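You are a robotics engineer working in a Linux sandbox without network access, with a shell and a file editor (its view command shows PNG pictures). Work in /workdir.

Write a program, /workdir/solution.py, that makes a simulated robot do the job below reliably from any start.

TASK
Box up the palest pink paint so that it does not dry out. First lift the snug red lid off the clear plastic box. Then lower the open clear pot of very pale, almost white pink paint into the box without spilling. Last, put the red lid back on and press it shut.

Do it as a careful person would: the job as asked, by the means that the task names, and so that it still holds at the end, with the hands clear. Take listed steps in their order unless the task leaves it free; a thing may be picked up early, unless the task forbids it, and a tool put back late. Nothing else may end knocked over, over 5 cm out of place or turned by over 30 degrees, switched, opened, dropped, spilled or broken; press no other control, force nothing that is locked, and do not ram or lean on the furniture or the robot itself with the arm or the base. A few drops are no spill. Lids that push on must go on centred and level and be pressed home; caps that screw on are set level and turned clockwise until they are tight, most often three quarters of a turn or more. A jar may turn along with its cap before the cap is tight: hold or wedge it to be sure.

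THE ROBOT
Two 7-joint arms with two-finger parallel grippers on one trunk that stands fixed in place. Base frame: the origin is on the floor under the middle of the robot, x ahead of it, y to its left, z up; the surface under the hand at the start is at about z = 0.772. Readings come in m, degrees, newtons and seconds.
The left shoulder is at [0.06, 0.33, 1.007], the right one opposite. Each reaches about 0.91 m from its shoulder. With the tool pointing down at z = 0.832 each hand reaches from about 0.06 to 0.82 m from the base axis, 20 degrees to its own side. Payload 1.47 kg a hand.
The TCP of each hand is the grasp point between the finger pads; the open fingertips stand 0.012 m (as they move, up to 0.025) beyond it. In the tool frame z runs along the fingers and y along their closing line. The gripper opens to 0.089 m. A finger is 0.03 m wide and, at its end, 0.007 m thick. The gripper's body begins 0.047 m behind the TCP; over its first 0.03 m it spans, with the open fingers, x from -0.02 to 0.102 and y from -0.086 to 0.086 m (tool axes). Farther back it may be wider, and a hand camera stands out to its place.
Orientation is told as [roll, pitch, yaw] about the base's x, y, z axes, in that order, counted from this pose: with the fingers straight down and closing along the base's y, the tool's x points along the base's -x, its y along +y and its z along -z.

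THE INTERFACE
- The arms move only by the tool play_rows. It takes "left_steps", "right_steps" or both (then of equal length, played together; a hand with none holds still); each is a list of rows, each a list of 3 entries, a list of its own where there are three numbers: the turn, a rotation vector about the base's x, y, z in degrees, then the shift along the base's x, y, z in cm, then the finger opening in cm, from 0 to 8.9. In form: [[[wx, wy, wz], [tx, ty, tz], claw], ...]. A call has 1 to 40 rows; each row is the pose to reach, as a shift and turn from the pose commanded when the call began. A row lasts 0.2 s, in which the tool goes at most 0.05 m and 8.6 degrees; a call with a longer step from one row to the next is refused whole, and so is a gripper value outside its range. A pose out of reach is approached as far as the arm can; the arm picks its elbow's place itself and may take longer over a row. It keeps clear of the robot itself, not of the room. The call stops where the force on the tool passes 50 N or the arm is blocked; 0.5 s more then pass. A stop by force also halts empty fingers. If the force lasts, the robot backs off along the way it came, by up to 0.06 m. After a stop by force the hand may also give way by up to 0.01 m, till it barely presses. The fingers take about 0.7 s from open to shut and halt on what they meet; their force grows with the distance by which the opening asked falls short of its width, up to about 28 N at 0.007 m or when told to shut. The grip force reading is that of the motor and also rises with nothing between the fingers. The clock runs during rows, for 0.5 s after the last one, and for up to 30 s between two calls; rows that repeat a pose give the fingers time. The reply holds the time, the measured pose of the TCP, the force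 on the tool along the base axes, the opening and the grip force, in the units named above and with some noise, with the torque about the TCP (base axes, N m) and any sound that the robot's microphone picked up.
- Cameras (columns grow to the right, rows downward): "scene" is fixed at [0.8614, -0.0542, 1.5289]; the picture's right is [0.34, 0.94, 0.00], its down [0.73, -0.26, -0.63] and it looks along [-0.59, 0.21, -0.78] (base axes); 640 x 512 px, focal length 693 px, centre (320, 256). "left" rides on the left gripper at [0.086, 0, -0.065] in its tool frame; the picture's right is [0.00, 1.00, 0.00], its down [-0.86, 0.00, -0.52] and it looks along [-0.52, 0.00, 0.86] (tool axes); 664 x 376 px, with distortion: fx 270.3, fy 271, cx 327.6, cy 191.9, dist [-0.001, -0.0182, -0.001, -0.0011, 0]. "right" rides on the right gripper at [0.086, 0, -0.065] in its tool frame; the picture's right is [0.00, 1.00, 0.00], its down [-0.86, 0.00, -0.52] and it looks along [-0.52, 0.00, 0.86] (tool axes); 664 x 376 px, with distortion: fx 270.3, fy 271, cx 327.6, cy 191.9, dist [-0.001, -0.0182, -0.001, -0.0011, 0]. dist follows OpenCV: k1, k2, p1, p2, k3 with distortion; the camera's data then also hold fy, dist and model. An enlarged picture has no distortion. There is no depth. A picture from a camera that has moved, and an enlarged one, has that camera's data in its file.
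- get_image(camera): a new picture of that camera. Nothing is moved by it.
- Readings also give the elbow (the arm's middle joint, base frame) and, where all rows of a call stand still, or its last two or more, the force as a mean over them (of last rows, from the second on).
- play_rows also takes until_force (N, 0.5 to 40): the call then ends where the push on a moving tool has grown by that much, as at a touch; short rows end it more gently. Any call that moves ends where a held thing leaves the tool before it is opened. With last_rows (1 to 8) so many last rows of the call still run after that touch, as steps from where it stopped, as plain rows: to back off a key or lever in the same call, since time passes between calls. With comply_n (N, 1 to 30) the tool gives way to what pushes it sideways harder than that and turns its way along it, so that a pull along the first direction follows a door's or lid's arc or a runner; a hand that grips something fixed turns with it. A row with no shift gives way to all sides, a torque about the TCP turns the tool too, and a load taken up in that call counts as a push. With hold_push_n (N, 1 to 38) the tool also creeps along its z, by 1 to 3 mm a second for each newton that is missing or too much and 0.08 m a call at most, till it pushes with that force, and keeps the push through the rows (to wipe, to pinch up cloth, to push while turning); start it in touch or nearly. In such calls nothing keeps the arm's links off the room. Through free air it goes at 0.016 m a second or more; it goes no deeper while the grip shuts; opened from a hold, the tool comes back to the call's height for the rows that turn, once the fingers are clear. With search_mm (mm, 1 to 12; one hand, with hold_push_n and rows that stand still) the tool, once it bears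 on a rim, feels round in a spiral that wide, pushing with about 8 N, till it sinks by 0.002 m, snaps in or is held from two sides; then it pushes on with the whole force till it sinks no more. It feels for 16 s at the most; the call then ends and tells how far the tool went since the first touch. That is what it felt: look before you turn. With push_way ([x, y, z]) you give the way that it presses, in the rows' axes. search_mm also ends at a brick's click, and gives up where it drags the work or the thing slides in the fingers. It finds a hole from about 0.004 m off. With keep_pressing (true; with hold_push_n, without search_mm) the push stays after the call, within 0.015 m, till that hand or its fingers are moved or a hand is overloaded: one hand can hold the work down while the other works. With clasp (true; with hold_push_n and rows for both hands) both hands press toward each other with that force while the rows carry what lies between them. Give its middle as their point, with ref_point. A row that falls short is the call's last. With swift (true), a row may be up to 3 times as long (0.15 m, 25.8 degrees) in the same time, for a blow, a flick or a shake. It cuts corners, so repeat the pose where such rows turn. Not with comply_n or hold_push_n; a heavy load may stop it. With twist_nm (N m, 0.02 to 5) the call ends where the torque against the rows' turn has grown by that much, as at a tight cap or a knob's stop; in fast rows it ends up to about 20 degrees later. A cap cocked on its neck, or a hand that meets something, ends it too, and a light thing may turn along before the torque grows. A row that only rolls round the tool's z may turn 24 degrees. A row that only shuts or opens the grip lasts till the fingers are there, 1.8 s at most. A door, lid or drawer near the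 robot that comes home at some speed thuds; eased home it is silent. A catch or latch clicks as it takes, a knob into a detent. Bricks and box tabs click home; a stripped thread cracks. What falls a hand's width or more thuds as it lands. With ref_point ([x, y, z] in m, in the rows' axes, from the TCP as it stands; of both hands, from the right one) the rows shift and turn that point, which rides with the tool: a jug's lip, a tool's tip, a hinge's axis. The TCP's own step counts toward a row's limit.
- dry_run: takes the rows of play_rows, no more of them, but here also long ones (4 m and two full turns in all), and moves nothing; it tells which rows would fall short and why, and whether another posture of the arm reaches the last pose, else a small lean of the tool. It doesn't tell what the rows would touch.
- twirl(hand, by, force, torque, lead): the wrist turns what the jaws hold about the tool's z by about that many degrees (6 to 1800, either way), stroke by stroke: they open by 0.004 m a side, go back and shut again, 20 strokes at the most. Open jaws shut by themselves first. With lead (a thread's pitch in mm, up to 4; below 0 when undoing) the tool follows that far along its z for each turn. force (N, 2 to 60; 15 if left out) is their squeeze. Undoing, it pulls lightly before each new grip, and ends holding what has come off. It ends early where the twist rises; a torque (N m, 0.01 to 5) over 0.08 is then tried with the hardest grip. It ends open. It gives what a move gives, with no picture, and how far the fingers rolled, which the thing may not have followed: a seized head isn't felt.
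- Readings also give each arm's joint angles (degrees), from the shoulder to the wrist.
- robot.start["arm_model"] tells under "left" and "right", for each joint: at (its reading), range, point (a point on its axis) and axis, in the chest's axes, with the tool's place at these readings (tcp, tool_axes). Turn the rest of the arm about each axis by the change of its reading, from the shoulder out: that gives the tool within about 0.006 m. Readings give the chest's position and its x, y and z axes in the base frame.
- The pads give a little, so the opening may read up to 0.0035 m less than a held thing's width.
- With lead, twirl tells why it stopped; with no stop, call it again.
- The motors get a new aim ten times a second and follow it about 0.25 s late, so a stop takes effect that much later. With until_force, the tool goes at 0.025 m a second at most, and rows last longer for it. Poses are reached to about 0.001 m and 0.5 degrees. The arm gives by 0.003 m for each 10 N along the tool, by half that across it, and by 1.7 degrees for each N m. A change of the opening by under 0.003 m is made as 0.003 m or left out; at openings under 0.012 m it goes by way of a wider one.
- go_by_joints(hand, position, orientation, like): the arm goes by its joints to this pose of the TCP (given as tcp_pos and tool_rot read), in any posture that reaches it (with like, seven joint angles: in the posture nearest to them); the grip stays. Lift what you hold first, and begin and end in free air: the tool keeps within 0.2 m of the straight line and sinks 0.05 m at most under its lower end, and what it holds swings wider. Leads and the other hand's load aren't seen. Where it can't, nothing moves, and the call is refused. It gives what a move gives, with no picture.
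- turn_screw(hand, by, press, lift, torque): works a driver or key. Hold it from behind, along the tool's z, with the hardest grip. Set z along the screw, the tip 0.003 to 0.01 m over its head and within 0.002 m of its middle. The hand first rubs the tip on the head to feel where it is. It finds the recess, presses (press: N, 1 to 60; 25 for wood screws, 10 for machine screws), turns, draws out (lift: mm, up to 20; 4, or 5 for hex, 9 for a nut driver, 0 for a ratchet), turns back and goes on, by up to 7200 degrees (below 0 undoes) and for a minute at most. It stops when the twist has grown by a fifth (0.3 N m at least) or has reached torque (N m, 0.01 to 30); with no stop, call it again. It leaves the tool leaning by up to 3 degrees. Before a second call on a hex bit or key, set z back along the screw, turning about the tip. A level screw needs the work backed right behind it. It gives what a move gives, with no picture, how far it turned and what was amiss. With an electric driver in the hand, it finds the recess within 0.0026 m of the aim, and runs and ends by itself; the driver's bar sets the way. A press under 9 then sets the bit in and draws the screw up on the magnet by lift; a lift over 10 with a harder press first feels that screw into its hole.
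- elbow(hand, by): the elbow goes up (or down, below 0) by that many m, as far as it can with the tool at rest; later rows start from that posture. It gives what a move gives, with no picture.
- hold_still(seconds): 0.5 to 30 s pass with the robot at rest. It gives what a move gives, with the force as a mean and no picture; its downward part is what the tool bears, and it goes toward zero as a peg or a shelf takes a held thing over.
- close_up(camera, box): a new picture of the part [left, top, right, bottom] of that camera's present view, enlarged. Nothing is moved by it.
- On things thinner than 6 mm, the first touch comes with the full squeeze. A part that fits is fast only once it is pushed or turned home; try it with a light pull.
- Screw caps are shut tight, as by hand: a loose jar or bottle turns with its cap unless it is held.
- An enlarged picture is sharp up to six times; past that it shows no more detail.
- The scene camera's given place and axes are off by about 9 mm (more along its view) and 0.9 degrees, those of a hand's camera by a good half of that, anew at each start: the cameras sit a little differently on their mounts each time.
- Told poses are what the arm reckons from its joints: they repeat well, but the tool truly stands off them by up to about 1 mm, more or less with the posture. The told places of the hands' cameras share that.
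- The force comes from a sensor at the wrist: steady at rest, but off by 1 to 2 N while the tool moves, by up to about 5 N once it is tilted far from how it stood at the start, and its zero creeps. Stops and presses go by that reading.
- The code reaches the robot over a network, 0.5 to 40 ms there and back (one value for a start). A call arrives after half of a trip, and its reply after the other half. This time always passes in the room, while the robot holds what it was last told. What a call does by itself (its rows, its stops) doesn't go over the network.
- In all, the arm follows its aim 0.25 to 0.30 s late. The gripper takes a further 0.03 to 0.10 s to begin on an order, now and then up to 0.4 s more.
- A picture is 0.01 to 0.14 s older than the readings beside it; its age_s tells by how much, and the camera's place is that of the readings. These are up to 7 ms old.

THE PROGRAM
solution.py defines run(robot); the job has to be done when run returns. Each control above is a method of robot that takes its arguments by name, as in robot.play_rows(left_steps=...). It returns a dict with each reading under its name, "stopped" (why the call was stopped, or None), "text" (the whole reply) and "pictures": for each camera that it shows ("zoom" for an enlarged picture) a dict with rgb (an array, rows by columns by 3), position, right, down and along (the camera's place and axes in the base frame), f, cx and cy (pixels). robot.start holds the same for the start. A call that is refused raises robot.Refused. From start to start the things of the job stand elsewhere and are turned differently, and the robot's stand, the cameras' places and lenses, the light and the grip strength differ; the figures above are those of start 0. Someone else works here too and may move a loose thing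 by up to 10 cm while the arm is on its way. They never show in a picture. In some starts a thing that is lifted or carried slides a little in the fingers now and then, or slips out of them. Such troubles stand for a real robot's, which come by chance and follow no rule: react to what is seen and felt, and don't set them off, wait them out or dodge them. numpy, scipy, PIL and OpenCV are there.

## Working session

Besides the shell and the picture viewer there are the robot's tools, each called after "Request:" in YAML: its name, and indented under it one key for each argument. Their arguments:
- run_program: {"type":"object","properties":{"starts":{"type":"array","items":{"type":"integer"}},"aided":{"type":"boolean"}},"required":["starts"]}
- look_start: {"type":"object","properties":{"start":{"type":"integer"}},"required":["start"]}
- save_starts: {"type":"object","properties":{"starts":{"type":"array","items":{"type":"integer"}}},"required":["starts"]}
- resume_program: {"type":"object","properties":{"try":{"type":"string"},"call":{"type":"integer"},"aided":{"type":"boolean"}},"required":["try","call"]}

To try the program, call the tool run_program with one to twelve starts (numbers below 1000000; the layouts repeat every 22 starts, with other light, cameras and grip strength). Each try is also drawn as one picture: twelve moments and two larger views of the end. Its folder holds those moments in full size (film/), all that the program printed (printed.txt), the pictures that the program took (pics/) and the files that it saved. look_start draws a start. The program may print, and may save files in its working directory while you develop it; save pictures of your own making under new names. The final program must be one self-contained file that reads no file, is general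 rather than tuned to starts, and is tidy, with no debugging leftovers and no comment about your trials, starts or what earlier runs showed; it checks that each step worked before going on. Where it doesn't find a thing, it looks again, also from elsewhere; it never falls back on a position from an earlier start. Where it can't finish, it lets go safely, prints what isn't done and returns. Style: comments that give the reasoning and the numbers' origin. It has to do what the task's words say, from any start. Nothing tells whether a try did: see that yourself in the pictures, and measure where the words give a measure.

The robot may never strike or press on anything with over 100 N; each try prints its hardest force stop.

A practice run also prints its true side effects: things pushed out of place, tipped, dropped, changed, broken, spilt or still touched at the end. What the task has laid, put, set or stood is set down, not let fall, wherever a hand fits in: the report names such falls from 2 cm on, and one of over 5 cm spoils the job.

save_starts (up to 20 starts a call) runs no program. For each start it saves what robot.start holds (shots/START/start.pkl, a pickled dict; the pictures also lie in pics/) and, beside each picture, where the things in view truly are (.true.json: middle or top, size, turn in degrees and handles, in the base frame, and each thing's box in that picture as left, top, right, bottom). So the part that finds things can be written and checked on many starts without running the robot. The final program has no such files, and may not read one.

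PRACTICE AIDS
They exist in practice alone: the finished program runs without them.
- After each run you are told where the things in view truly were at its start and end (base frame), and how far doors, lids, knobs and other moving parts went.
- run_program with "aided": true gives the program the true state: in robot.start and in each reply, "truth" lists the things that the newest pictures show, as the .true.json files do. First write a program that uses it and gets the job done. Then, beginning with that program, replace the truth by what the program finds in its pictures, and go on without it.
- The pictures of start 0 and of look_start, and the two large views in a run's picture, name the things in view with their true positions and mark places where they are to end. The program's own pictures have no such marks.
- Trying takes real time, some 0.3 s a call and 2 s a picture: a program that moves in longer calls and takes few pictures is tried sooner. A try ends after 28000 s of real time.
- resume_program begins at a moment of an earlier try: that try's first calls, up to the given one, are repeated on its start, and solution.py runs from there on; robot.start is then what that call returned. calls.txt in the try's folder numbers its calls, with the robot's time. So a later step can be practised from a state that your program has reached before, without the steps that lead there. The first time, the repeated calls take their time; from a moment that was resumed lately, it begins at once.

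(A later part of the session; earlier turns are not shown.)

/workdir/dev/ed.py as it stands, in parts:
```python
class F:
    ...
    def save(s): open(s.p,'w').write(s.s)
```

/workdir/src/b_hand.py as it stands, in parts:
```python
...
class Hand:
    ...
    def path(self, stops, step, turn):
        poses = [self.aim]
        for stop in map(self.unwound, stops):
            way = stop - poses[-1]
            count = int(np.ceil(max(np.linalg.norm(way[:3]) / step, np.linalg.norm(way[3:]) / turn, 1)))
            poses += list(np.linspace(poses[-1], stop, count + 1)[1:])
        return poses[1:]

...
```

```bash
cd /workdir && ls runs/037_start1104/pics | grep png | tr '\n' ' '; echo; ls runs/037_start1104/film; echo; ls runs/037_start1100/pics | grep png | tr '\n' ' '; for s in 1100 1101 1102 1103 1104 1105 1106 1107 1108 1109 1110 1111; do echo $s $(wc -l < runs/037_start$s/calls.txt) $(awk '{printf "%s", ($4=="get_image")?"I":($4=="dry_run")?"D":($4=="go_by_joints")?"J":"."}' runs/037_start$s/calls.txt); done
```

```text
000_left.png 000_right.png 000_scene.png 003_scene.png 005_left.png 008_left.png 010_left.png 014_right.png 017_right.png 019_right.png 023_right.png 027_right.png 029_right.png 033_right.png 036_left.png 038_left.png 039_right.png 042_left.png 063_left.png 064_right.png 068_left.png 070_left.png 080_right.png 083_left.png 086_left.png 099_left.png 100_right.png 102_left.png 105_left.png 117_left.png 118_right.png 120_left.png 121_right.png 123_left.png 124_right.png 128_left.png 129_right.png 141_left.png 142_right.png 
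00_0s.png
01_11s.png
02_25s.png
03_46s.png
04_58s.png
05_69s.png
06_83s.png
07_98s.png
08_111s.png
09_134s.png
10_150s.png
11_162s.png

000_left.png 000_right.png 000_scene.png 004_scene.png 006_left.png 009_left.png 011_left.png 015_right.png 018_right.png 020_right.png 024_right.png 028_right.png 031_right.png 034_right.png 037_left.png 039_left.png 040_right.png 043_left.png 064_left.png 065_right.png 069_left.png 071_left.png 083_right.png 085_left.png 089_left.png 100_left.png 101_right.png 103_left.png 104_right.png 109_left.png 110_right.png 121_left.png 122_right.png 1100 106 JJI.I.I.IJ.I.I.IJ.IJ.I.I..I.I.IID.I................IID.I.I........I.ID.I.........II.II...II........II.J...
1101 108 JJI.I.I.IJ.I.I.IJ.IJ.I.I..I.I.IID.I................IID.I.I........I.ID.I.........II.II.II...II.......II.J...
1102 106 JJI.I.I.IJ.I.I.IJ.IJ.I.I..I.I.IID.I................IID.I.I........I.ID.I.........II.II...II........II.J...
1103 109 JJI.I.I.IJ.I.I.IJ.IJ.I.I..I.I.IID.I...............I.IID.I.I.......I.ID.I.........II.II.II...II........II.J...
1104 126 JJI.I.I.IJ.I.I.IJ.IJ.I.I..I.I.IID.I................IID.I.I.......I.ID.I..........II.ID.I.........II.II.II...II.........II.J...
1105 105 JJI.I.I.IJ.I.I.IJ.IJ.I.I..I.I.IID.I................IID.I.I........I.ID.I.........II.II...II.......II.J...
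1106 128 JJI.I.I.IJ.I.I.IJ.IJ.I.I..I.I.IID.I................IID.I.I.......I.ID.I.........II.II...II.ID.I.........II.II...II.......II.J...
1107 108 JJI.I.I.IJ.I.I.IJ.IJ.I.I..I.I.IID.I................IID.I.I........I.ID.I.........II.II.II...II.......II.J...
1108 128 JJI.I.I.IJ.I.I.IJ.IJ.I.I..I.I.IID.I................IID.I.I.........II.I.ID.I.I.......I.ID.I.........II.II.II...II........II.J...
1109 107 JJI.I.I.IJ.I.I.IJ.IJ.I.I..I.I.IID.I................IID.I.I.......I.ID.I.........II.II.II...II.......II.J...
1110 108 JJI.I.I.IJ.I.I.IJ.IJ.I.I..I.I.IID.I................IID.I.I.......I.ID.I.........II.II.II...II........II.J...
1111 123 JJI.I.I.IJ.I.I.IJ.IJ.I.I..I.I.IID.I................IID.I.I.......I.ID.I...........II.I.ID.I.........II.II...II......II.J...
```

```bash
cd /workdir && cat > dev/mont.py <<'EOF'
import sys,glob,os
from PIL import Image, ImageDraw
def mont(items, out, cols, w):
    ims=[]
    for p,l in items:
        im=Image.open(p).convert('RGB'); h=int(w*376/664)
        if im.size[0]!=664: im=im.crop((0,150,640,512))
        im=im.resize((w,h)); d=ImageDraw.Draw(im); d.rectangle((0,0,7*len(l)+4,13),fill='black'); d.text((2,1),l,fill='yellow'); ims.append(im)
    rows=(len(ims)+cols-1)//cols; h=ims[0].size[1]
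    M=Image.new('RGB',(cols*w,rows*h))
    for i,im in enumerate(ims): M.paste(im,((i%cols)*w,(i//cols)*h))
    M.save(out)
def pics(run):
    return sorted(glob.glob(run+'/pics/*.png'))
if __name__=='__main__':
    mode=sys.argv[1]
    if mode=='run':
        P=pics(sys.argv[2])[int(sys.argv[3]):]
        mont([(p,os.path.basename(p)[:-4]) for p in P],'/tmp/m.png',4,400)
    else:
        items=[]
        for run in sorted(glob.glob(f'runs/{sys.argv[2]}_start*')):
            P=pics(run); s=run.split('start')[1]
            items+= [(P[-2],s+' end '+os.path.basename(P[-2])[:-4]),(P[-1],s+' end '+os.path.basename(P[-1])[:-4])]
        mont(items,'/tmp/m.png',4,400)
EOF
python dev/mont.py run runs/037_start1108 17 && cp /tmp/m.png /tmp/m1108.png; python dev/mont.py run runs/037_start1104 22 && cp /tmp/m.png /tmp/m1104.png;  python dev/mont.py run runs/037_start1106 22 && cp /tmp/m.png /tmp/m1106.png;  python dev/mont.py run runs/037_start1111 22 && cp /tmp/m.png /tmp/m1111.png
```

```text
(no output)
```

View /tmp/m1108.png

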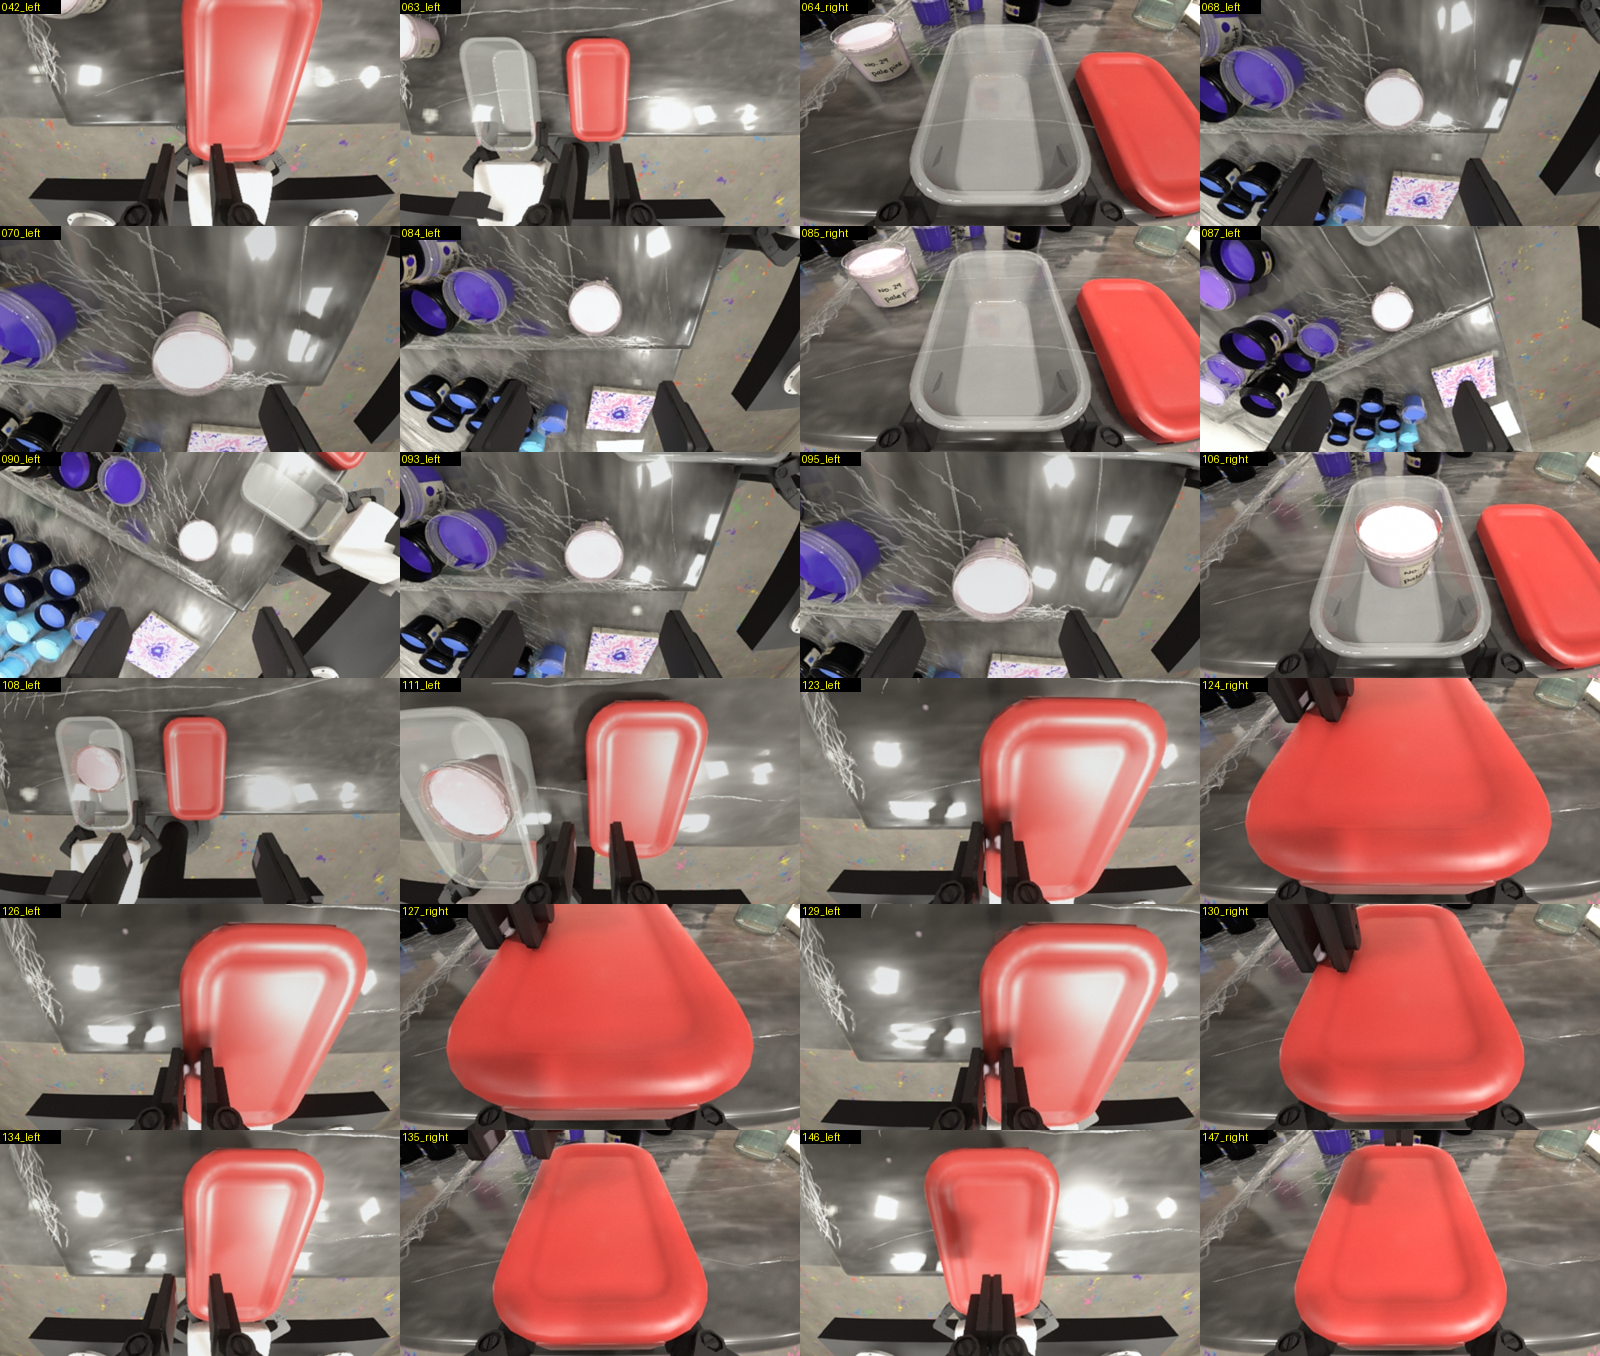

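```bash
cd /workdir && sed -n 52,92p runs/037_start1108/calls.txt | tr '\n' ';'; echo; echo; sed -n 52,70p runs/037_start1100/calls.txt | tr '\n' ';'; echo; cat src/b_hand.py
```

```text
52 78.6 s get_image;53 79.3 s get_image;54 79.4 s dry_run;55 82.6 s play_rows;56 82.6 s get_image;57 83.9 s play_rows;58 84.0 s get_image;59 87.6 s play_rows;60 88.9 s play_rows;61 93.9 s play_rows;62 96.5 s play_rows;63 100.8 s play_rows;64 103.9 s play_rows;65 105.0 s play_rows;66 106.1 s play_rows;67 107.1 s play_rows;68 107.1 s get_image;69 107.1 s get_image;70 109.2 s play_rows;71 109.2 s get_image;72 112.0 s play_rows;73 112.0 s get_image;74 112.7 s dry_run;75 114.2 s play_rows;76 114.2 s get_image;77 115.8 s play_rows;78 115.8 s get_image;79 119.4 s play_rows;80 121.3 s play_rows;81 126.0 s play_rows;82 130.1 s play_rows;83 131.2 s play_rows;84 132.4 s play_rows;85 133.5 s play_rows;86 133.5 s get_image;87 136.9 s play_rows;88 136.9 s get_image;89 137.6 s dry_run;90 138.9 s play_rows;91 139.0 s get_image;92 140.0 s play_rows;

52 84.0 s get_image;53 84.7 s get_image;54 84.8 s dry_run;55 88.1 s play_rows;56 88.1 s get_image;57 89.6 s play_rows;58 89.6 s get_image;59 93.3 s play_rows;60 94.7 s play_rows;61 97.7 s play_rows;62 100.7 s play_rows;63 104.8 s play_rows;64 106.0 s play_rows;65 107.4 s play_rows;66 108.7 s play_rows;67 108.7 s get_image;68 112.0 s play_rows;69 112.1 s get_image;70 112.8 s dry_run;


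# -------------------------------------------------------------------------------------- moving

OPEN, SHUT = 8.9, 0.0       # finger openings in cm
CLEAR_Z = 0.92              # with the TCP this high, the fingertips pass over everything on the table


class Hand:
    """One arm with its gripper and camera."""

    def __init__(self, robot, name):
        self.robot, self.name = robot, name
        self.side = 1 if name == 'left' else -1
        self.camera = Camera()
        self.opening = OPEN
        self.reply = robot.start
        # Rows count from the pose last commanded, so that is tracked; the measured one lags by a millimetre.
        self.aim = self.measured()

    def read(self, what):
        return np.array(self.reply[f'{self.name}_{what}'])

    def measured(self):
        return self.unwound(np.r_[self.read('tcp_pos'), self.read('tool_rot')])

    def width(self):
        return float(self.read('gripper_width'))

    def heard(self, sound):
        return sound in str(self.reply.get('heard', ''))

    def unwound(self, target):
        """The pose with its yaw in the one turn that the wrist can make: -50 to 310 degrees to its own side."""
        return np.r_[target[:5], self.side * ((self.side * target[5] + 50) % 360 - 50)]

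    def path(self, stops, step, turn):
        poses = [self.aim]
        for stop in map(self.unwound, stops):
            way = stop - poses[-1]
            count = int(np.ceil(max(np.linalg.norm(way[:3]) / step, np.linalg.norm(way[3:]) / turn, 1)))
            poses += list(np.linspace(poses[-1], stop, count + 1)[1:])
        return poses[1:]

    def rows(self, poses):
        back = rotation(self.aim[3:]).T
        return {f'{self.name}_steps': [
            [Rotation.from_matrix(rotation(row[3:]) @ back).as_rotvec(degrees=True).tolist(),
             (100 * (row[:3] - self.aim[:3])).tolist(), self.opening] for row in poses]}

    def go(self, *stops, opening=None, step=0.04, turn=7.5, rest=0, **options):
        """Move through the poses by step m and turn degrees a row (0.05 and 8.6 at most). False if cut short."""
        self.opening = self.opening if opening is None else opening
        poses = self.path(stops, step, turn)
        poses += poses[-1:] * rest
        # A call's rotation vectors must stay under half a turn, which 23 rows do.
        for part in np.array_split(poses, np.ceil(len(poses) / 23)):
            self.reply = self.robot.play_rows(**self.rows(part), **options)
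            if self.reply['stopped'] or any('out of reach' in key for key in self.reply):
                self.aim = self.measured()
                return False
            self.aim = part[-1]
        return True

    def shift(self, rise, **options):
        return self.go(self.aim + pose(z=rise), **options)

    def drawn_in(self, target):
        """The pose, moved toward the shoulder if its wrist would be over 0.71 m from it, the arm's stretch."""
        shoulder = [0.06, self.side * 0.33, 1.007]
        wrist = place(np.array([0, 0, 0.26]), target) - shoulder     # by the arm's model, 0.26 m behind the TCP
        excess = 1 - np.sqrt(0.71 ** 2 - wrist[2] ** 2) / np.hypot(*wrist[:2])
        return target - pose(*(wrist[:2] * max(excess, 0)))

    def travel(self, target, **options):
        """Go up, across and down, clear of the things on the table."""
        z = max(CLEAR_Z, min(self.aim[2], target[2]))
        corners = [self.drawn_in(at_height(end, z)) for end in (self.aim, target) if end[2] < z - 0.005]
        return self.go(*corners, target, **options)

    def touch(self, target, force, step=0.002):
        """Creep toward the pose till something pushes back; the sensor errs by up to 2 N. False if nothing does."""
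        return not self.go(target, step=step, until_force=force) and 'force' in (self.reply['stopped'] or '')

    def grip(self, opening):
        self.go(self.aim, opening=opening, rest=1)
        return self.width()

    def pinch(self):
        """Shut by 3.5 mm at a time, so that a slanting edge between the fingers is not wedged aside with a jolt."""
        for opening in np.arange(self.opening - 0.35, 0.9, -0.35):
            self.grip(float(opening))
        return self.grip(SHUT)

    def reaches(self, *stops):
        return 'every row is in reach' in self.robot.dry_run(**self.rows(self.path(stops, 0.3, 45)))

    def swing(self, target, posture):
        """Go to a high pose by the joints, to arrive near that posture. The tool may sag by 0.05 m on the way."""
        if self.aim[2] < 0.98:
            self.go(self.drawn_in(at_height(self.aim, 1.0)))
        try:
            self.reply = self.robot.go_by_joints(hand=self.name, position=target[:3].tolist(),
                                                 orientation=target[3:].tolist(), like=posture)
            self.aim = self.measured()
        except self.robot.Refused:
            self.go(target)

    def stand_aside(self):
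        """Wait high on the hand's own side, with every joint far from its ends."""
        self.swing(pose(0.5, self.side * 0.36, 1.05, yaw=self.side * 90), [20, 10, -20, 100, 5, 70, -90])

    def look(self):
        return View(self.robot.get_image(camera=self.name)['pictures'][self.name], self.camera)

    def look_at(self, thing, yaw=180, pitch=15, aside=0.0):
        """Look from 0.17 m above, where a thing of the lid's size lies between fingers and picture's edge."""
        self.travel(self.drawn_in(compose(pose(*thing[:3], pitch=pitch, yaw=yaw), pose(-0.02, aside, 0.17))))
        return self.look()
```

View /workdir/runs/037_start1108/film.png

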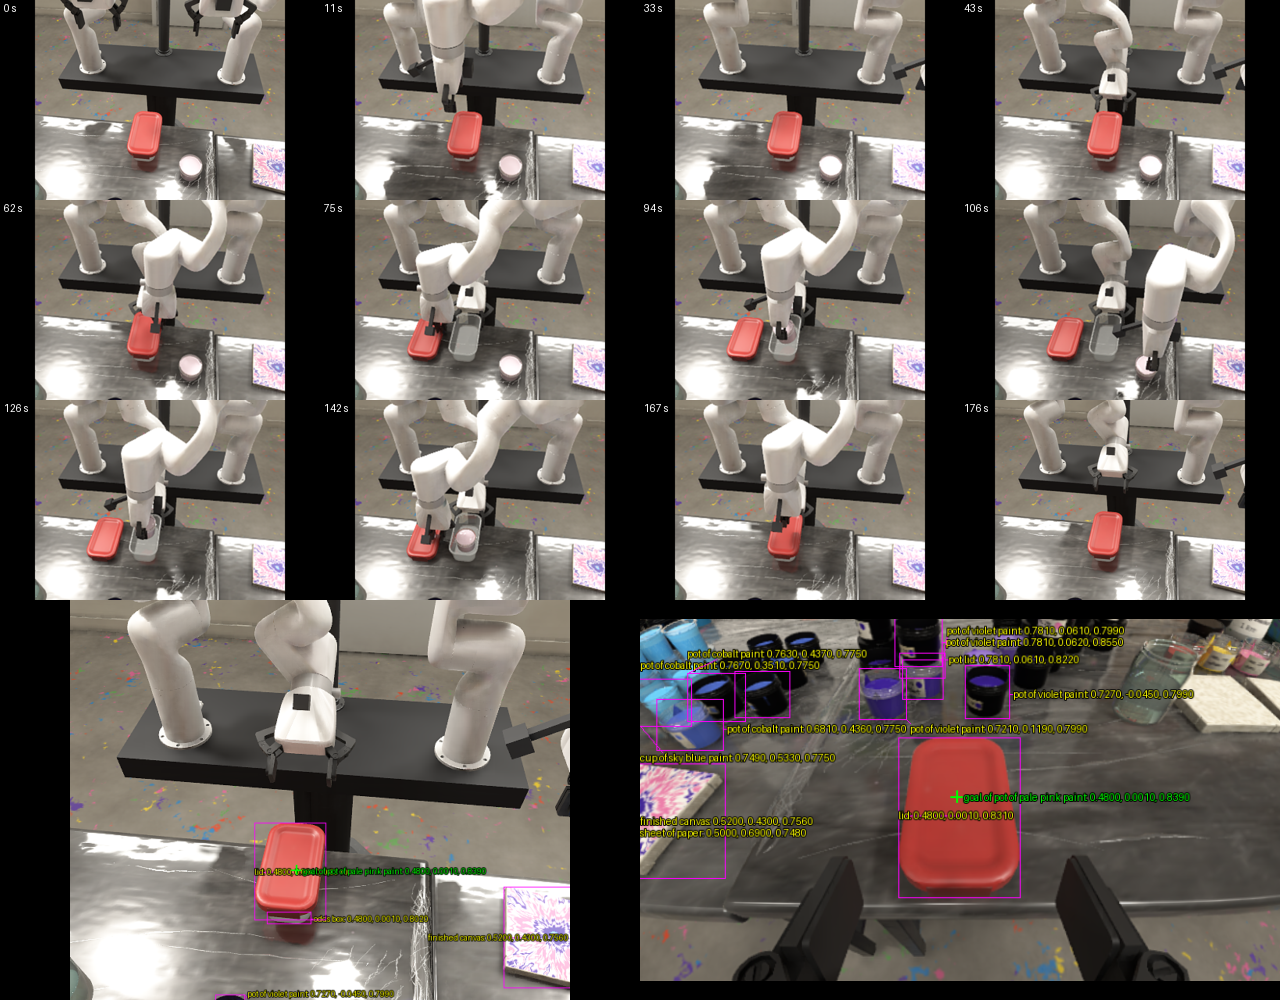

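```bash
cd /workdir && python - <<'EOF'
import sys; sys.path.insert(0,'dev')
from mont import *
items=[]
for s,a in ((1104,24),(1106,24),(1111,24)):
    P=pics(f'runs/037_start{s}')
    P=P[a:a+8] if s!=1106 else P[a+1:a+9]
    items+=[(p,f'{s} '+os.path.basename(p)[:-4]) for p in P]
mont(items,'/tmp/m.png',4,400)
EOF
```

```text
(no output)
```

View /tmp/m.png

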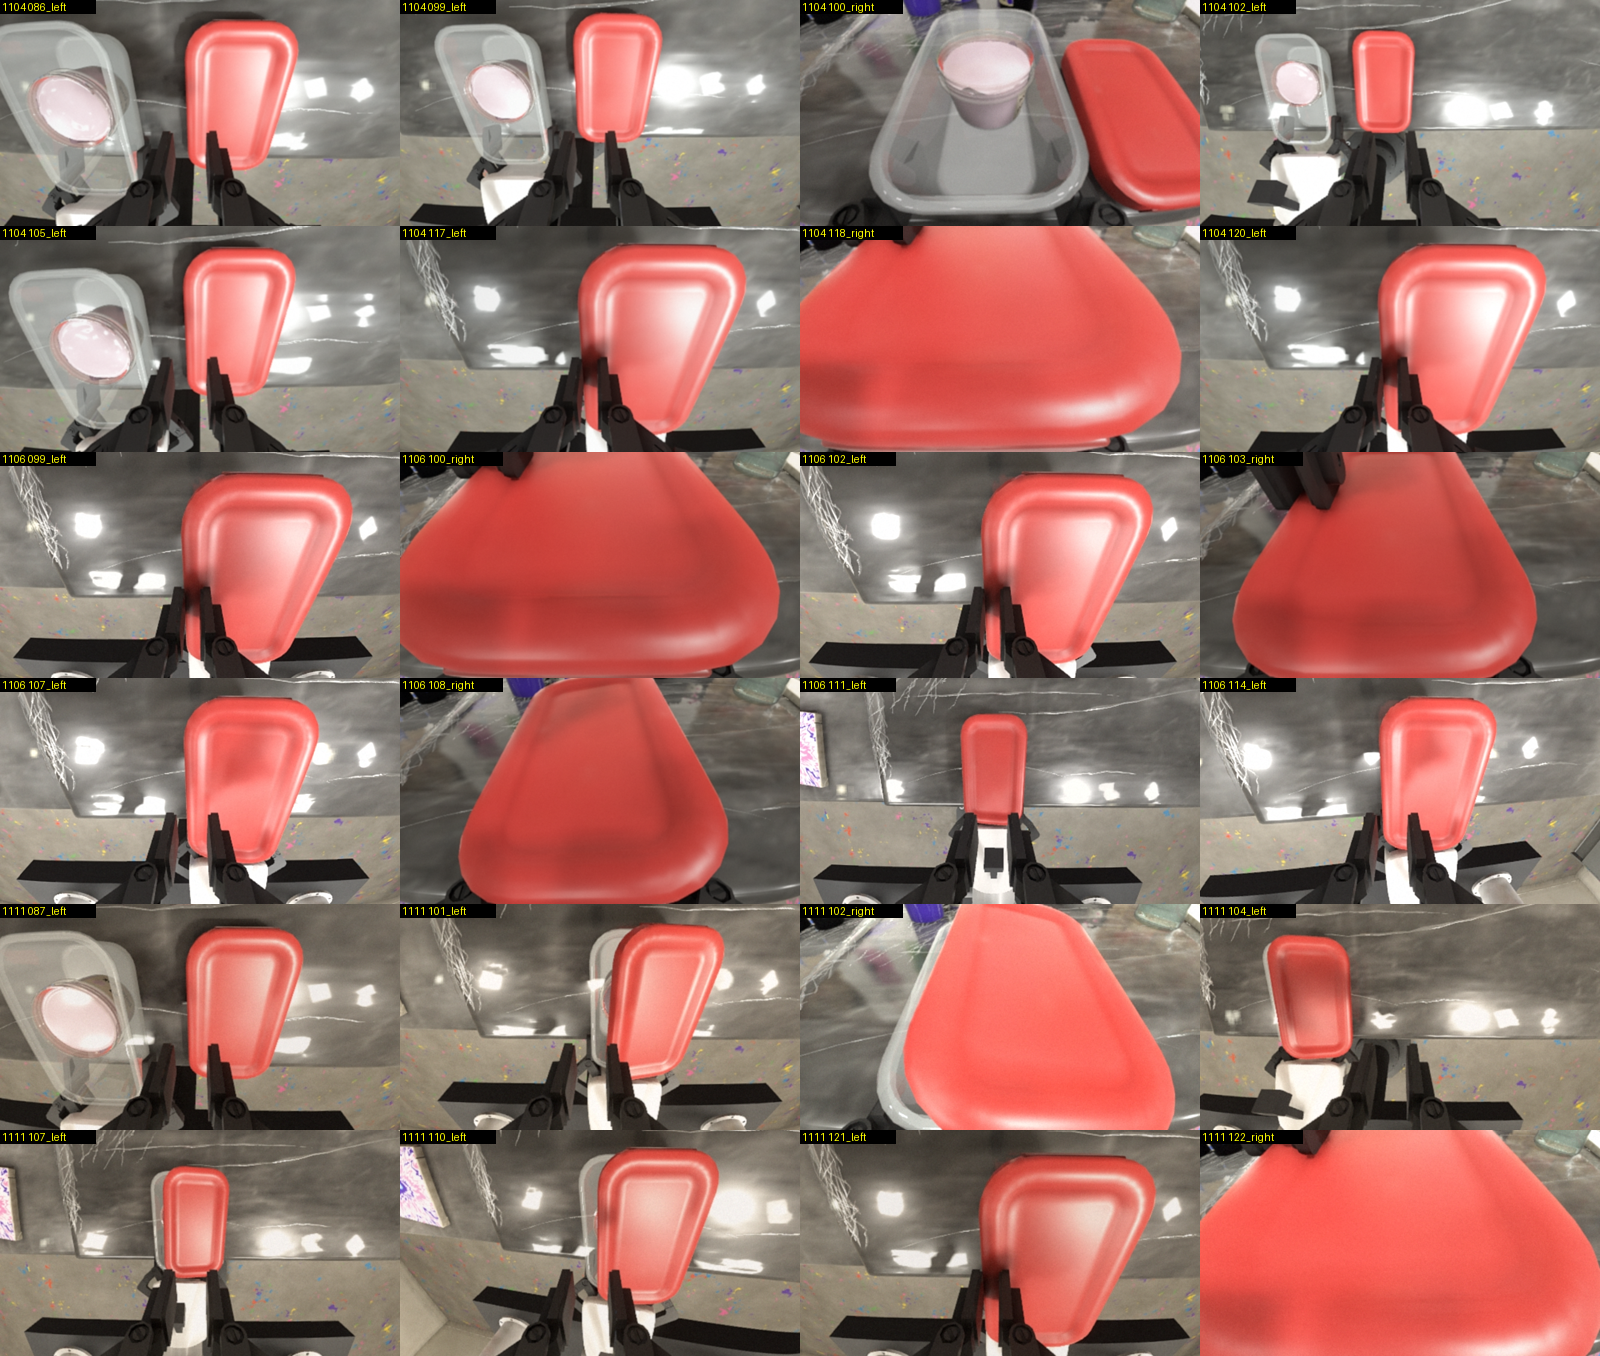

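```bash
cd /workdir && cat > dev/ends.py <<'EOF'
import sys,re; sys.path.insert(0,'dev')
from mont import *
items=[]
for run in sorted(glob.glob(f'runs/{sys.argv[1]}_start*')):
    s=run.split('start')[1]
    calls=[l.split()[3] for l in open(run+'/calls.txt')]
    code=''.join('I' if c=='get_image' else 'D' if c=='dry_run' else 'J' if c=='go_by_joints' else '.' for c in calls)
    # the holder's look at the rim right after the pot has been set in
    m=list(re.finditer(r'D\.I\.I\.{7,9}I\.I',code))
    P=pics(run)[3:]
    if m:
        k=code[:m[-1].end()].count('I')-2
        items.append((P[k],f'{s} '+os.path.basename(P[k])[:-4]))
    else: items.append((P[0],f'{s} ?'))
    items.append((P[-1],f'{s} end '+os.path.basename(P[-1])[:-4]))
mont(items,'/tmp/m.png',4,400)
EOF
python dev/ends.py 037
```

```text
(no output)
```

View /tmp/m.png

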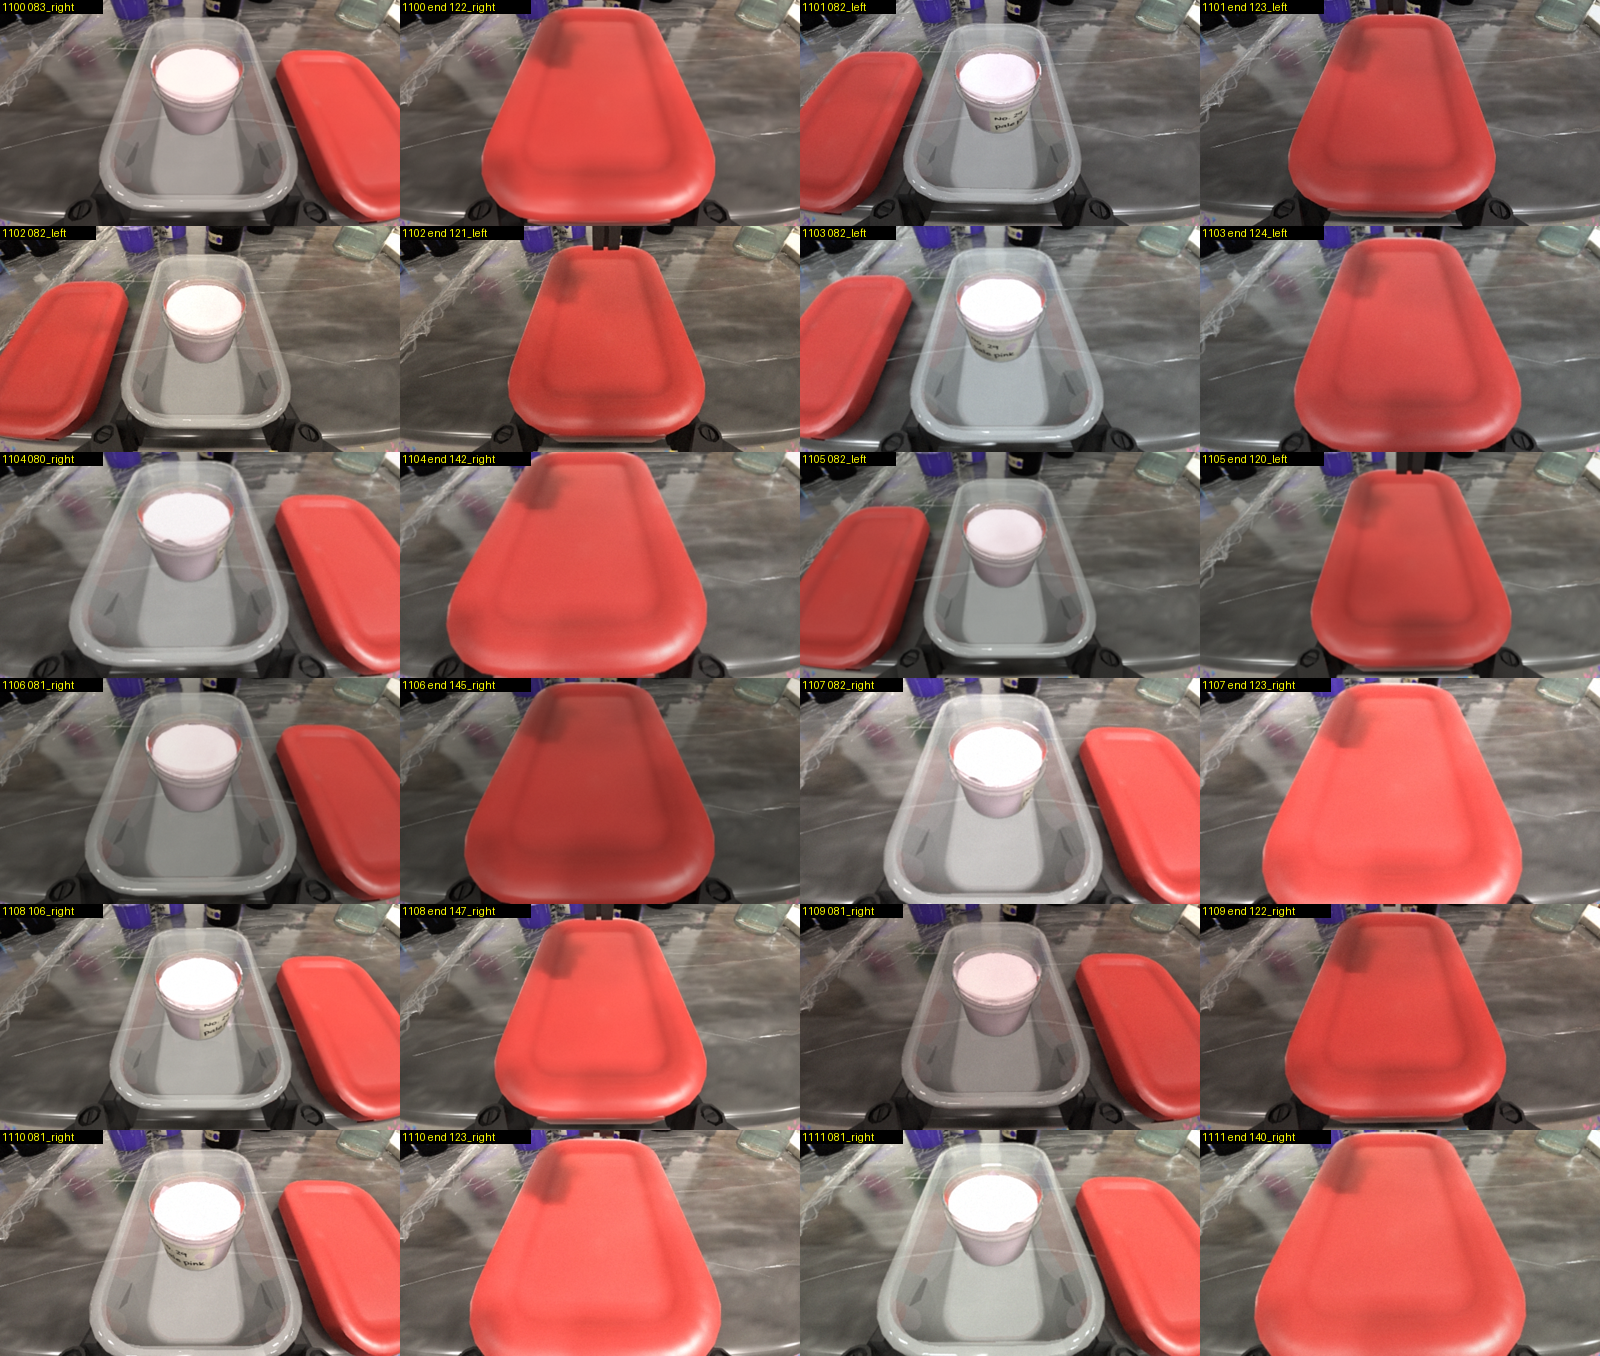

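Request:
run_program:
  starts: [1112,1113,1114,1115,1116,1117,1118,1119,1120,1121]
  aided: false

```text
start 1112: the program ran to its end; ended at 152 s after 108 calls; force stops 0; side effects: none; picture: runs/038_start1112/film.png
truly, at the start (base frame, m): odds box middle [0.58, 0.0, 0.802], turned 0.0 degrees; pot of pale pink paint middle [0.713, 0.162, 0.799], turned -23.0 degrees; lid middle [0.58, 0.0, 0.831], turned 0.0 degrees
truly, at the end (base frame, m): odds box middle [0.581, -0.001, 0.802], turned 0.0 degrees; lid middle [0.581, -0.001, 0.831], turned 0.0 degrees; finished canvas middle [0.62, 0.43, 0.756], turned -99.0 degrees; pot of violet paint middle [0.827, -0.045, 0.799], turned -143.0 degrees; pot of violet paint middle [0.821, 0.119, 0.799], turned -139.0 degrees; pot of cobalt paint middle [0.781, 0.436, 0.775], turned -131.0 degrees; pot of violet paint middle [0.881, 0.062, 0.855], turned -121.0 degrees; pot lid middle [0.881, 0.061, 0.822], turned -125.0 degrees; pot of violet paint middle [0.881, 0.061, 0.799], turned -125.0 degrees
Done: the pot is in the box and the lid is shut.

start 1113: the program ran to its end; ended at 149 s after 108 calls; force stops 0; side effects: none; picture: runs/038_start1113/film.png
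truly, at the start (base frame, m): odds box middle [0.53, -0.05, 0.802], turned 0.0 degrees; pot of pale pink paint middle [0.561, 0.062, 0.799], turned -92.0 degrees; lid middle [0.53, -0.05, 0.831], turned 0.0 degrees; finished canvas middle [0.57, 0.38, 0.756], turned -99.0 degrees; rinse jar middle [0.76, -0.345, 0.822], turned -90.0 degrees
truly, at the end (base frame, m): odds box middle [0.53, -0.049, 0.802], turned 0.0 degrees; lid middle [0.53, -0.049, 0.831], turned 0.0 degrees; finished canvas middle [0.57, 0.38, 0.756], turned -99.0 degrees; pot of cobalt paint middle [0.731, 0.386, 0.775], turned -131.0 degrees; pot of violet paint middle [0.777, -0.095, 0.799], turned -143.0 degrees; pot of violet paint middle [0.771, 0.069, 0.799], turned -139.0 degrees; sheet of paper middle [0.55, 0.64, 0.748], its own corners [[0.471, 0.741, 0.748], [0.482, 0.531, 0.749], [0.63, 0.539, 0.748], [0.619, 0.749, 0.748]], 100% lying open; pot of cobalt paint middle [0.813, 0.387, 0.775], turned -109.0 degrees; cup of sky blue paint middle [0.799, 0.483, 0.775], turned -126.0 degrees; pot of cobalt paint middle [0.817, 0.301, 0.775], turned -141.0 degrees; pot of violet paint middle [0.831, 0.012, 0.855], turned -121.0 degrees; pot lid middle [0.831, 0.011, 0.822], turned -125.0 degrees; pot of violet paint middle [0.831, 0.011, 0.799], turned -125.0 degrees
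Done: the pot is in the box and the lid is shut.

start 1114: the program ran to its end; ended at 204 s after 162 calls; force stops 0; side effects: none; picture: runs/038_start1114/film.png
truly, at the start (base frame, m): odds box middle [0.53, 0.05, 0.802], turned 0.0 degrees; pot of pale pink paint middle [0.635, -0.057, 0.799], turned 77.0 degrees; lid middle [0.53, 0.05, 0.831], turned 0.0 degrees
truly, at the end (base frame, m): odds box middle [0.531, 0.049, 0.802], turned 0.0 degrees; lid middle [0.531, 0.049, 0.831], turned 0.0 degrees; rinse jar middle [0.76, -0.245, 0.822], turned -90.0 degrees; pot of violet paint middle [0.777, 0.005, 0.799], turned -143.0 degrees; canvas middle [0.785, -0.4, 0.78], turned -88.0 degrees; pot of violet paint middle [0.771, 0.169, 0.799], turned -139.0 degrees; pot of violet paint middle [0.831, 0.112, 0.855], turned -121.0 degrees; pot lid middle [0.831, 0.111, 0.822], turned -125.0 degrees; pot of violet paint middle [0.831, 0.111, 0.799], turned -125.0 degrees; canvas middle [0.785, -0.58, 0.78], turned -93.0 degrees
Done: the pot is in the box and the lid is shut.

start 1115: the program ran to its end; ended at 148 s after 109 calls; force stops 0; side effects: none; picture: runs/038_start1115/film.png
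truly, at the start (base frame, m): odds box middle [0.48, 0.0, 0.802], turned 0.0 degrees; pot of pale pink paint middle [0.507, 0.123, 0.799], turned 113.0 degrees; lid middle [0.48, 0.0, 0.831], turned 0.0 degrees; finished canvas middle [0.52, 0.43, 0.756], turned -99.0 degrees; pot of violet paint middle [0.721, 0.119, 0.799], turned -139.0 degrees; pot of violet paint middle [0.781, 0.062, 0.855], turned -121.0 degrees
truly, at the end (base frame, m): lid middle [0.481, 0.001, 0.831], turned 0.0 degrees; finished canvas middle [0.52, 0.43, 0.756], turned -99.0 degrees; pot of cobalt paint middle [0.681, 0.436, 0.775], turned -131.0 degrees; pot of cobalt paint middle [0.767, 0.351, 0.775], turned -141.0 degrees; pot of violet paint middle [0.727, -0.045, 0.799], turned -143.0 degrees; pot of cobalt paint middle [0.763, 0.437, 0.775], turned -109.0 degrees; pot of violet paint middle [0.721, 0.119, 0.799], turned -139.0 degrees; cup of sky blue paint middle [0.749, 0.533, 0.775], turned -126.0 degrees; pot of violet paint middle [0.781, 0.062, 0.855], turned -121.0 degrees; pot lid middle [0.781, 0.061, 0.822], turned -125.0 degrees; pot of violet paint middle [0.781, 0.061, 0.799], turned -125.0 degrees; sheet of paper middle [0.5, 0.69, 0.748], its own corners [[0.421, 0.791, 0.748], [0.432, 0.581, 0.749], [0.58, 0.589, 0.748], [0.569, 0.799, 0.748]], 100% lying open
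Done: the pot is in the box and the lid is shut.

start 1116: the program ran to its end; ended at 147 s after 109 calls; force stops 0; side effects: none; picture: runs/038_start1116/film.png
truly, at the start (base frame, m): odds box middle [0.53, -0.05, 0.802], turned 0.0 degrees; pot of pale pink paint middle [0.669, 0.058, 0.799], turned 93.0 degrees; lid middle [0.53, -0.05, 0.831], turned 0.0 degrees; rinse jar middle [0.76, -0.345, 0.822], turned -90.0 degrees; pot of violet paint middle [0.777, -0.095, 0.799], turned -143.0 degrees
truly, at the end (base frame, m): odds box middle [0.53, -0.051, 0.802], turned 0.0 degrees; pot of pale pink paint middle [0.544, -0.051, 0.803], turned 4.0 degrees; lid middle [0.53, -0.051, 0.831], turned 0.0 degrees; finished canvas middle [0.57, 0.38, 0.756], turned -99.0 degrees; pot of cobalt paint middle [0.731, 0.386, 0.775], turned -131.0 degrees; pot of violet paint middle [0.777, -0.095, 0.799], turned -143.0 degrees; pot of violet paint middle [0.771, 0.069, 0.799], turned -139.0 degrees; sheet of paper middle [0.55, 0.64, 0.748], its own corners [[0.471, 0.741, 0.748], [0.482, 0.531, 0.749], [0.63, 0.539, 0.748], [0.619, 0.749, 0.748]], 100% lying open; pot of cobalt paint middle [0.813, 0.387, 0.775], turned -109.0 degrees; cup of sky blue paint middle [0.799, 0.483, 0.775], turned -126.0 degrees; pot of cobalt paint middle [0.817, 0.301, 0.775], turned -141.0 degrees; pot of violet paint middle [0.831, 0.012, 0.855], turned -121.0 degrees; pot lid middle [0.831, 0.011, 0.822], turned -125.0 degrees; pot of violet paint middle [0.831, 0.011, 0.799], turned -125.0 degrees
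Done: the pot is in the box and the lid is shut.

start 1117: the program ran to its end; ended at 145 s after 108 calls; force stops 0; side effects: none; picture: runs/038_start1117/film.png
truly, at the start (base frame, m): odds box middle [0.53, -0.05, 0.802], turned 0.0 degrees; pot of pale pink paint middle [0.651, 0.071, 0.799], turned -121.0 degrees; lid middle [0.53, -0.05, 0.831], turned 0.0 degrees
truly, at the end (base frame, m): odds box middle [0.53, -0.05, 0.802], turned 0.0 degrees; lid middle [0.53, -0.05, 0.831], turned 0.0 degrees; finished canvas middle [0.57, 0.38, 0.756], turned -99.0 degrees; pot of cobalt paint middle [0.731, 0.386, 0.775], turned -131.0 degrees; pot of violet paint middle [0.777, -0.095, 0.799], turned -143.0 degrees; pot of violet paint middle [0.771, 0.069, 0.799], turned -139.0 degrees; sheet of paper middle [0.55, 0.64, 0.748], its own corners [[0.471, 0.741, 0.748], [0.482, 0.531, 0.749], [0.63, 0.539, 0.748], [0.619, 0.749, 0.748]], 100% lying open; pot of cobalt paint middle [0.813, 0.387, 0.775], turned -109.0 degrees; cup of sky blue paint middle [0.799, 0.483, 0.775], turned -126.0 degrees; pot of cobalt paint middle [0.817, 0.301, 0.775], turned -141.0 degrees; pot of violet paint middle [0.831, 0.012, 0.855], turned -121.0 degrees; pot lid middle [0.831, 0.011, 0.822], turned -125.0 degrees; pot of violet paint middle [0.831, 0.011, 0.799], turned -125.0 degrees
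Done: the pot is in the box and the lid is shut.

start 1118: the program ran to its end; ended at 142 s after 104 calls; force stops 0; side effects: none; picture: runs/038_start1118/film.png
truly, at the start (base frame, m): odds box middle [0.48, 0.0, 0.802], turned 0.0 degrees; pot of pale pink paint middle [0.59, 0.168, 0.799], turned -154.0 degrees; lid middle [0.48, 0.0, 0.831], turned 0.0 degrees; finished canvas middle [0.52, 0.43, 0.756], turned -99.0 degrees; pot of violet paint middle [0.721, 0.119, 0.799], turned -139.0 degrees
truly, at the end (base frame, m): odds box middle [0.48, 0.0, 0.802], turned 0.0 degrees; lid middle [0.48, 0.0, 0.831], turned 0.0 degrees; finished canvas middle [0.52, 0.43, 0.756], turned -99.0 degrees; pot of cobalt paint middle [0.681, 0.436, 0.775], turned -131.0 degrees; pot of cobalt paint middle [0.767, 0.351, 0.775], turned -141.0 degrees; pot of violet paint middle [0.727, -0.045, 0.799], turned -143.0 degrees; pot of cobalt paint middle [0.763, 0.437, 0.775], turned -109.0 degrees; pot of violet paint middle [0.721, 0.119, 0.799], turned -139.0 degrees; cup of sky blue paint middle [0.749, 0.533, 0.775], turned -126.0 degrees; pot of violet paint middle [0.781, 0.062, 0.855], turned -121.0 degrees; pot lid middle [0.781, 0.061, 0.822], turned -125.0 degrees; pot of violet paint middle [0.781, 0.061, 0.799], turned -125.0 degrees; sheet of paper middle [0.5, 0.69, 0.748], its own corners [[0.421, 0.791, 0.748], [0.432, 0.581, 0.749], [0.58, 0.589, 0.748], [0.569, 0.799, 0.748]], 100% lying open
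Done: the pot is in the box and the lid is shut.

start 1119: the program ran to its end; ended at 145 s after 106 calls; force stops 0; side effects: none; picture: runs/038_start1119/film.png
truly, at the start (base frame, m): odds box middle [0.53, 0.0, 0.802], turned 0.0 degrees; pot of pale pink paint middle [0.648, 0.149, 0.799], turned 69.0 degrees; lid middle [0.53, 0.0, 0.831], turned 0.0 degrees; finished canvas middle [0.57, 0.43, 0.756], turned -99.0 degrees
truly, at the end (base frame, m): odds box middle [0.53, 0.0, 0.802], turned 0.0 degrees; lid middle [0.53, 0.0, 0.831], turned 0.0 degrees; finished canvas middle [0.57, 0.43, 0.756], turned -99.0 degrees; pot of cobalt paint middle [0.731, 0.436, 0.775], turned -131.0 degrees; pot of violet paint middle [0.777, -0.045, 0.799], turned -143.0 degrees; pot of violet paint middle [0.771, 0.119, 0.799], turned -139.0 degrees; pot of cobalt paint middle [0.817, 0.352, 0.775], turned -141.0 degrees; pot of cobalt paint middle [0.813, 0.437, 0.775], turned -109.0 degrees; pot of violet paint middle [0.831, 0.062, 0.855], turned -121.0 degrees; pot lid middle [0.831, 0.061, 0.822], turned -125.0 degrees; cup of sky blue paint middle [0.799, 0.533, 0.775], turned -126.0 degrees; pot of violet paint middle [0.831, 0.061, 0.799], turned -125.0 degrees
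Done: the pot is in the box and the lid is shut.

start 1120: the program ran to its end; ended at 123 s after 81 calls; force stops 0; side effects: something was spilt; picture: runs/038_start1120/film.png
truly, at the start (base frame, m): odds box middle [0.58, 0.05, 0.802], turned 0.0 degrees; pot of pale pink paint middle [0.723, -0.071, 0.799], turned -159.0 degrees; lid middle [0.58, 0.05, 0.831], turned 0.0 degrees
truly, at the end (base frame, m): odds box middle [0.58, 0.037, 0.802], turned -5.0 degrees; pot of pale pink paint middle [0.612, 0.033, 0.807], turned -84.0 degrees; lid middle [0.58, 0.189, 0.785], turned -1.0 degrees; pot of violet paint middle [0.827, 0.005, 0.799], turned -143.0 degrees; pot of violet paint middle [0.821, 0.169, 0.799], turned -139.0 degrees; rinse jar middle [0.81, -0.245, 0.822], turned -90.0 degrees; canvas middle [0.835, -0.4, 0.78], turned -88.0 degrees; pot of violet paint middle [0.881, 0.112, 0.855], turned -121.0 degrees; pot lid middle [0.881, 0.111, 0.822], turned -125.0 degrees; pot of violet paint middle [0.881, 0.111, 0.799], turned -125.0 degrees
Stopped: the pot is not to be seen standing upright. Not done: lower the pot into the box; put the lid on and press it shut.

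start 1121: the program ran to its end; ended at 142 s after 107 calls; force stops 0; side effects: none; picture: runs/038_start1121/film.png
truly, at the start (base frame, m): odds box middle [0.53, -0.05, 0.802], turned 0.0 degrees; pot of pale pink paint middle [0.596, 0.081, 0.799], turned -16.0 degrees; lid middle [0.53, -0.05, 0.831], turned 0.0 degrees; pot of violet paint middle [0.777, -0.095, 0.799], turned -143.0 degrees; rinse jar middle [0.76, -0.345, 0.822], turned -90.0 degrees
truly, at the end (base frame, m): odds box middle [0.53, -0.05, 0.802], turned 0.0 degrees; lid middle [0.53, -0.05, 0.831], turned 0.0 degrees; finished canvas middle [0.57, 0.38, 0.756], turned -99.0 degrees; pot of cobalt paint middle [0.731, 0.386, 0.775], turned -131.0 degrees; pot of violet paint middle [0.777, -0.095, 0.799], turned -143.0 degrees; pot of violet paint middle [0.771, 0.069, 0.799], turned -139.0 degrees; sheet of paper middle [0.55, 0.64, 0.748], its own corners [[0.471, 0.741, 0.748], [0.482, 0.531, 0.749], [0.629, 0.539, 0.748], [0.618, 0.749, 0.748]], 100% lying open; pot of cobalt paint middle [0.813, 0.387, 0.775], turned -109.0 degrees; cup of sky blue paint middle [0.799, 0.483, 0.775], turned -126.0 degrees; pot of cobalt paint middle [0.817, 0.302, 0.775], turned -141.0 degrees; pot of violet paint middle [0.831, 0.012, 0.855], turned -121.0 degrees; pot lid middle [0.831, 0.011, 0.822], turned -125.0 degrees; pot of violet paint middle [0.831, 0.011, 0.799], turned -125.0 degrees
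Done: the pot is in the box and the lid is shut.
```

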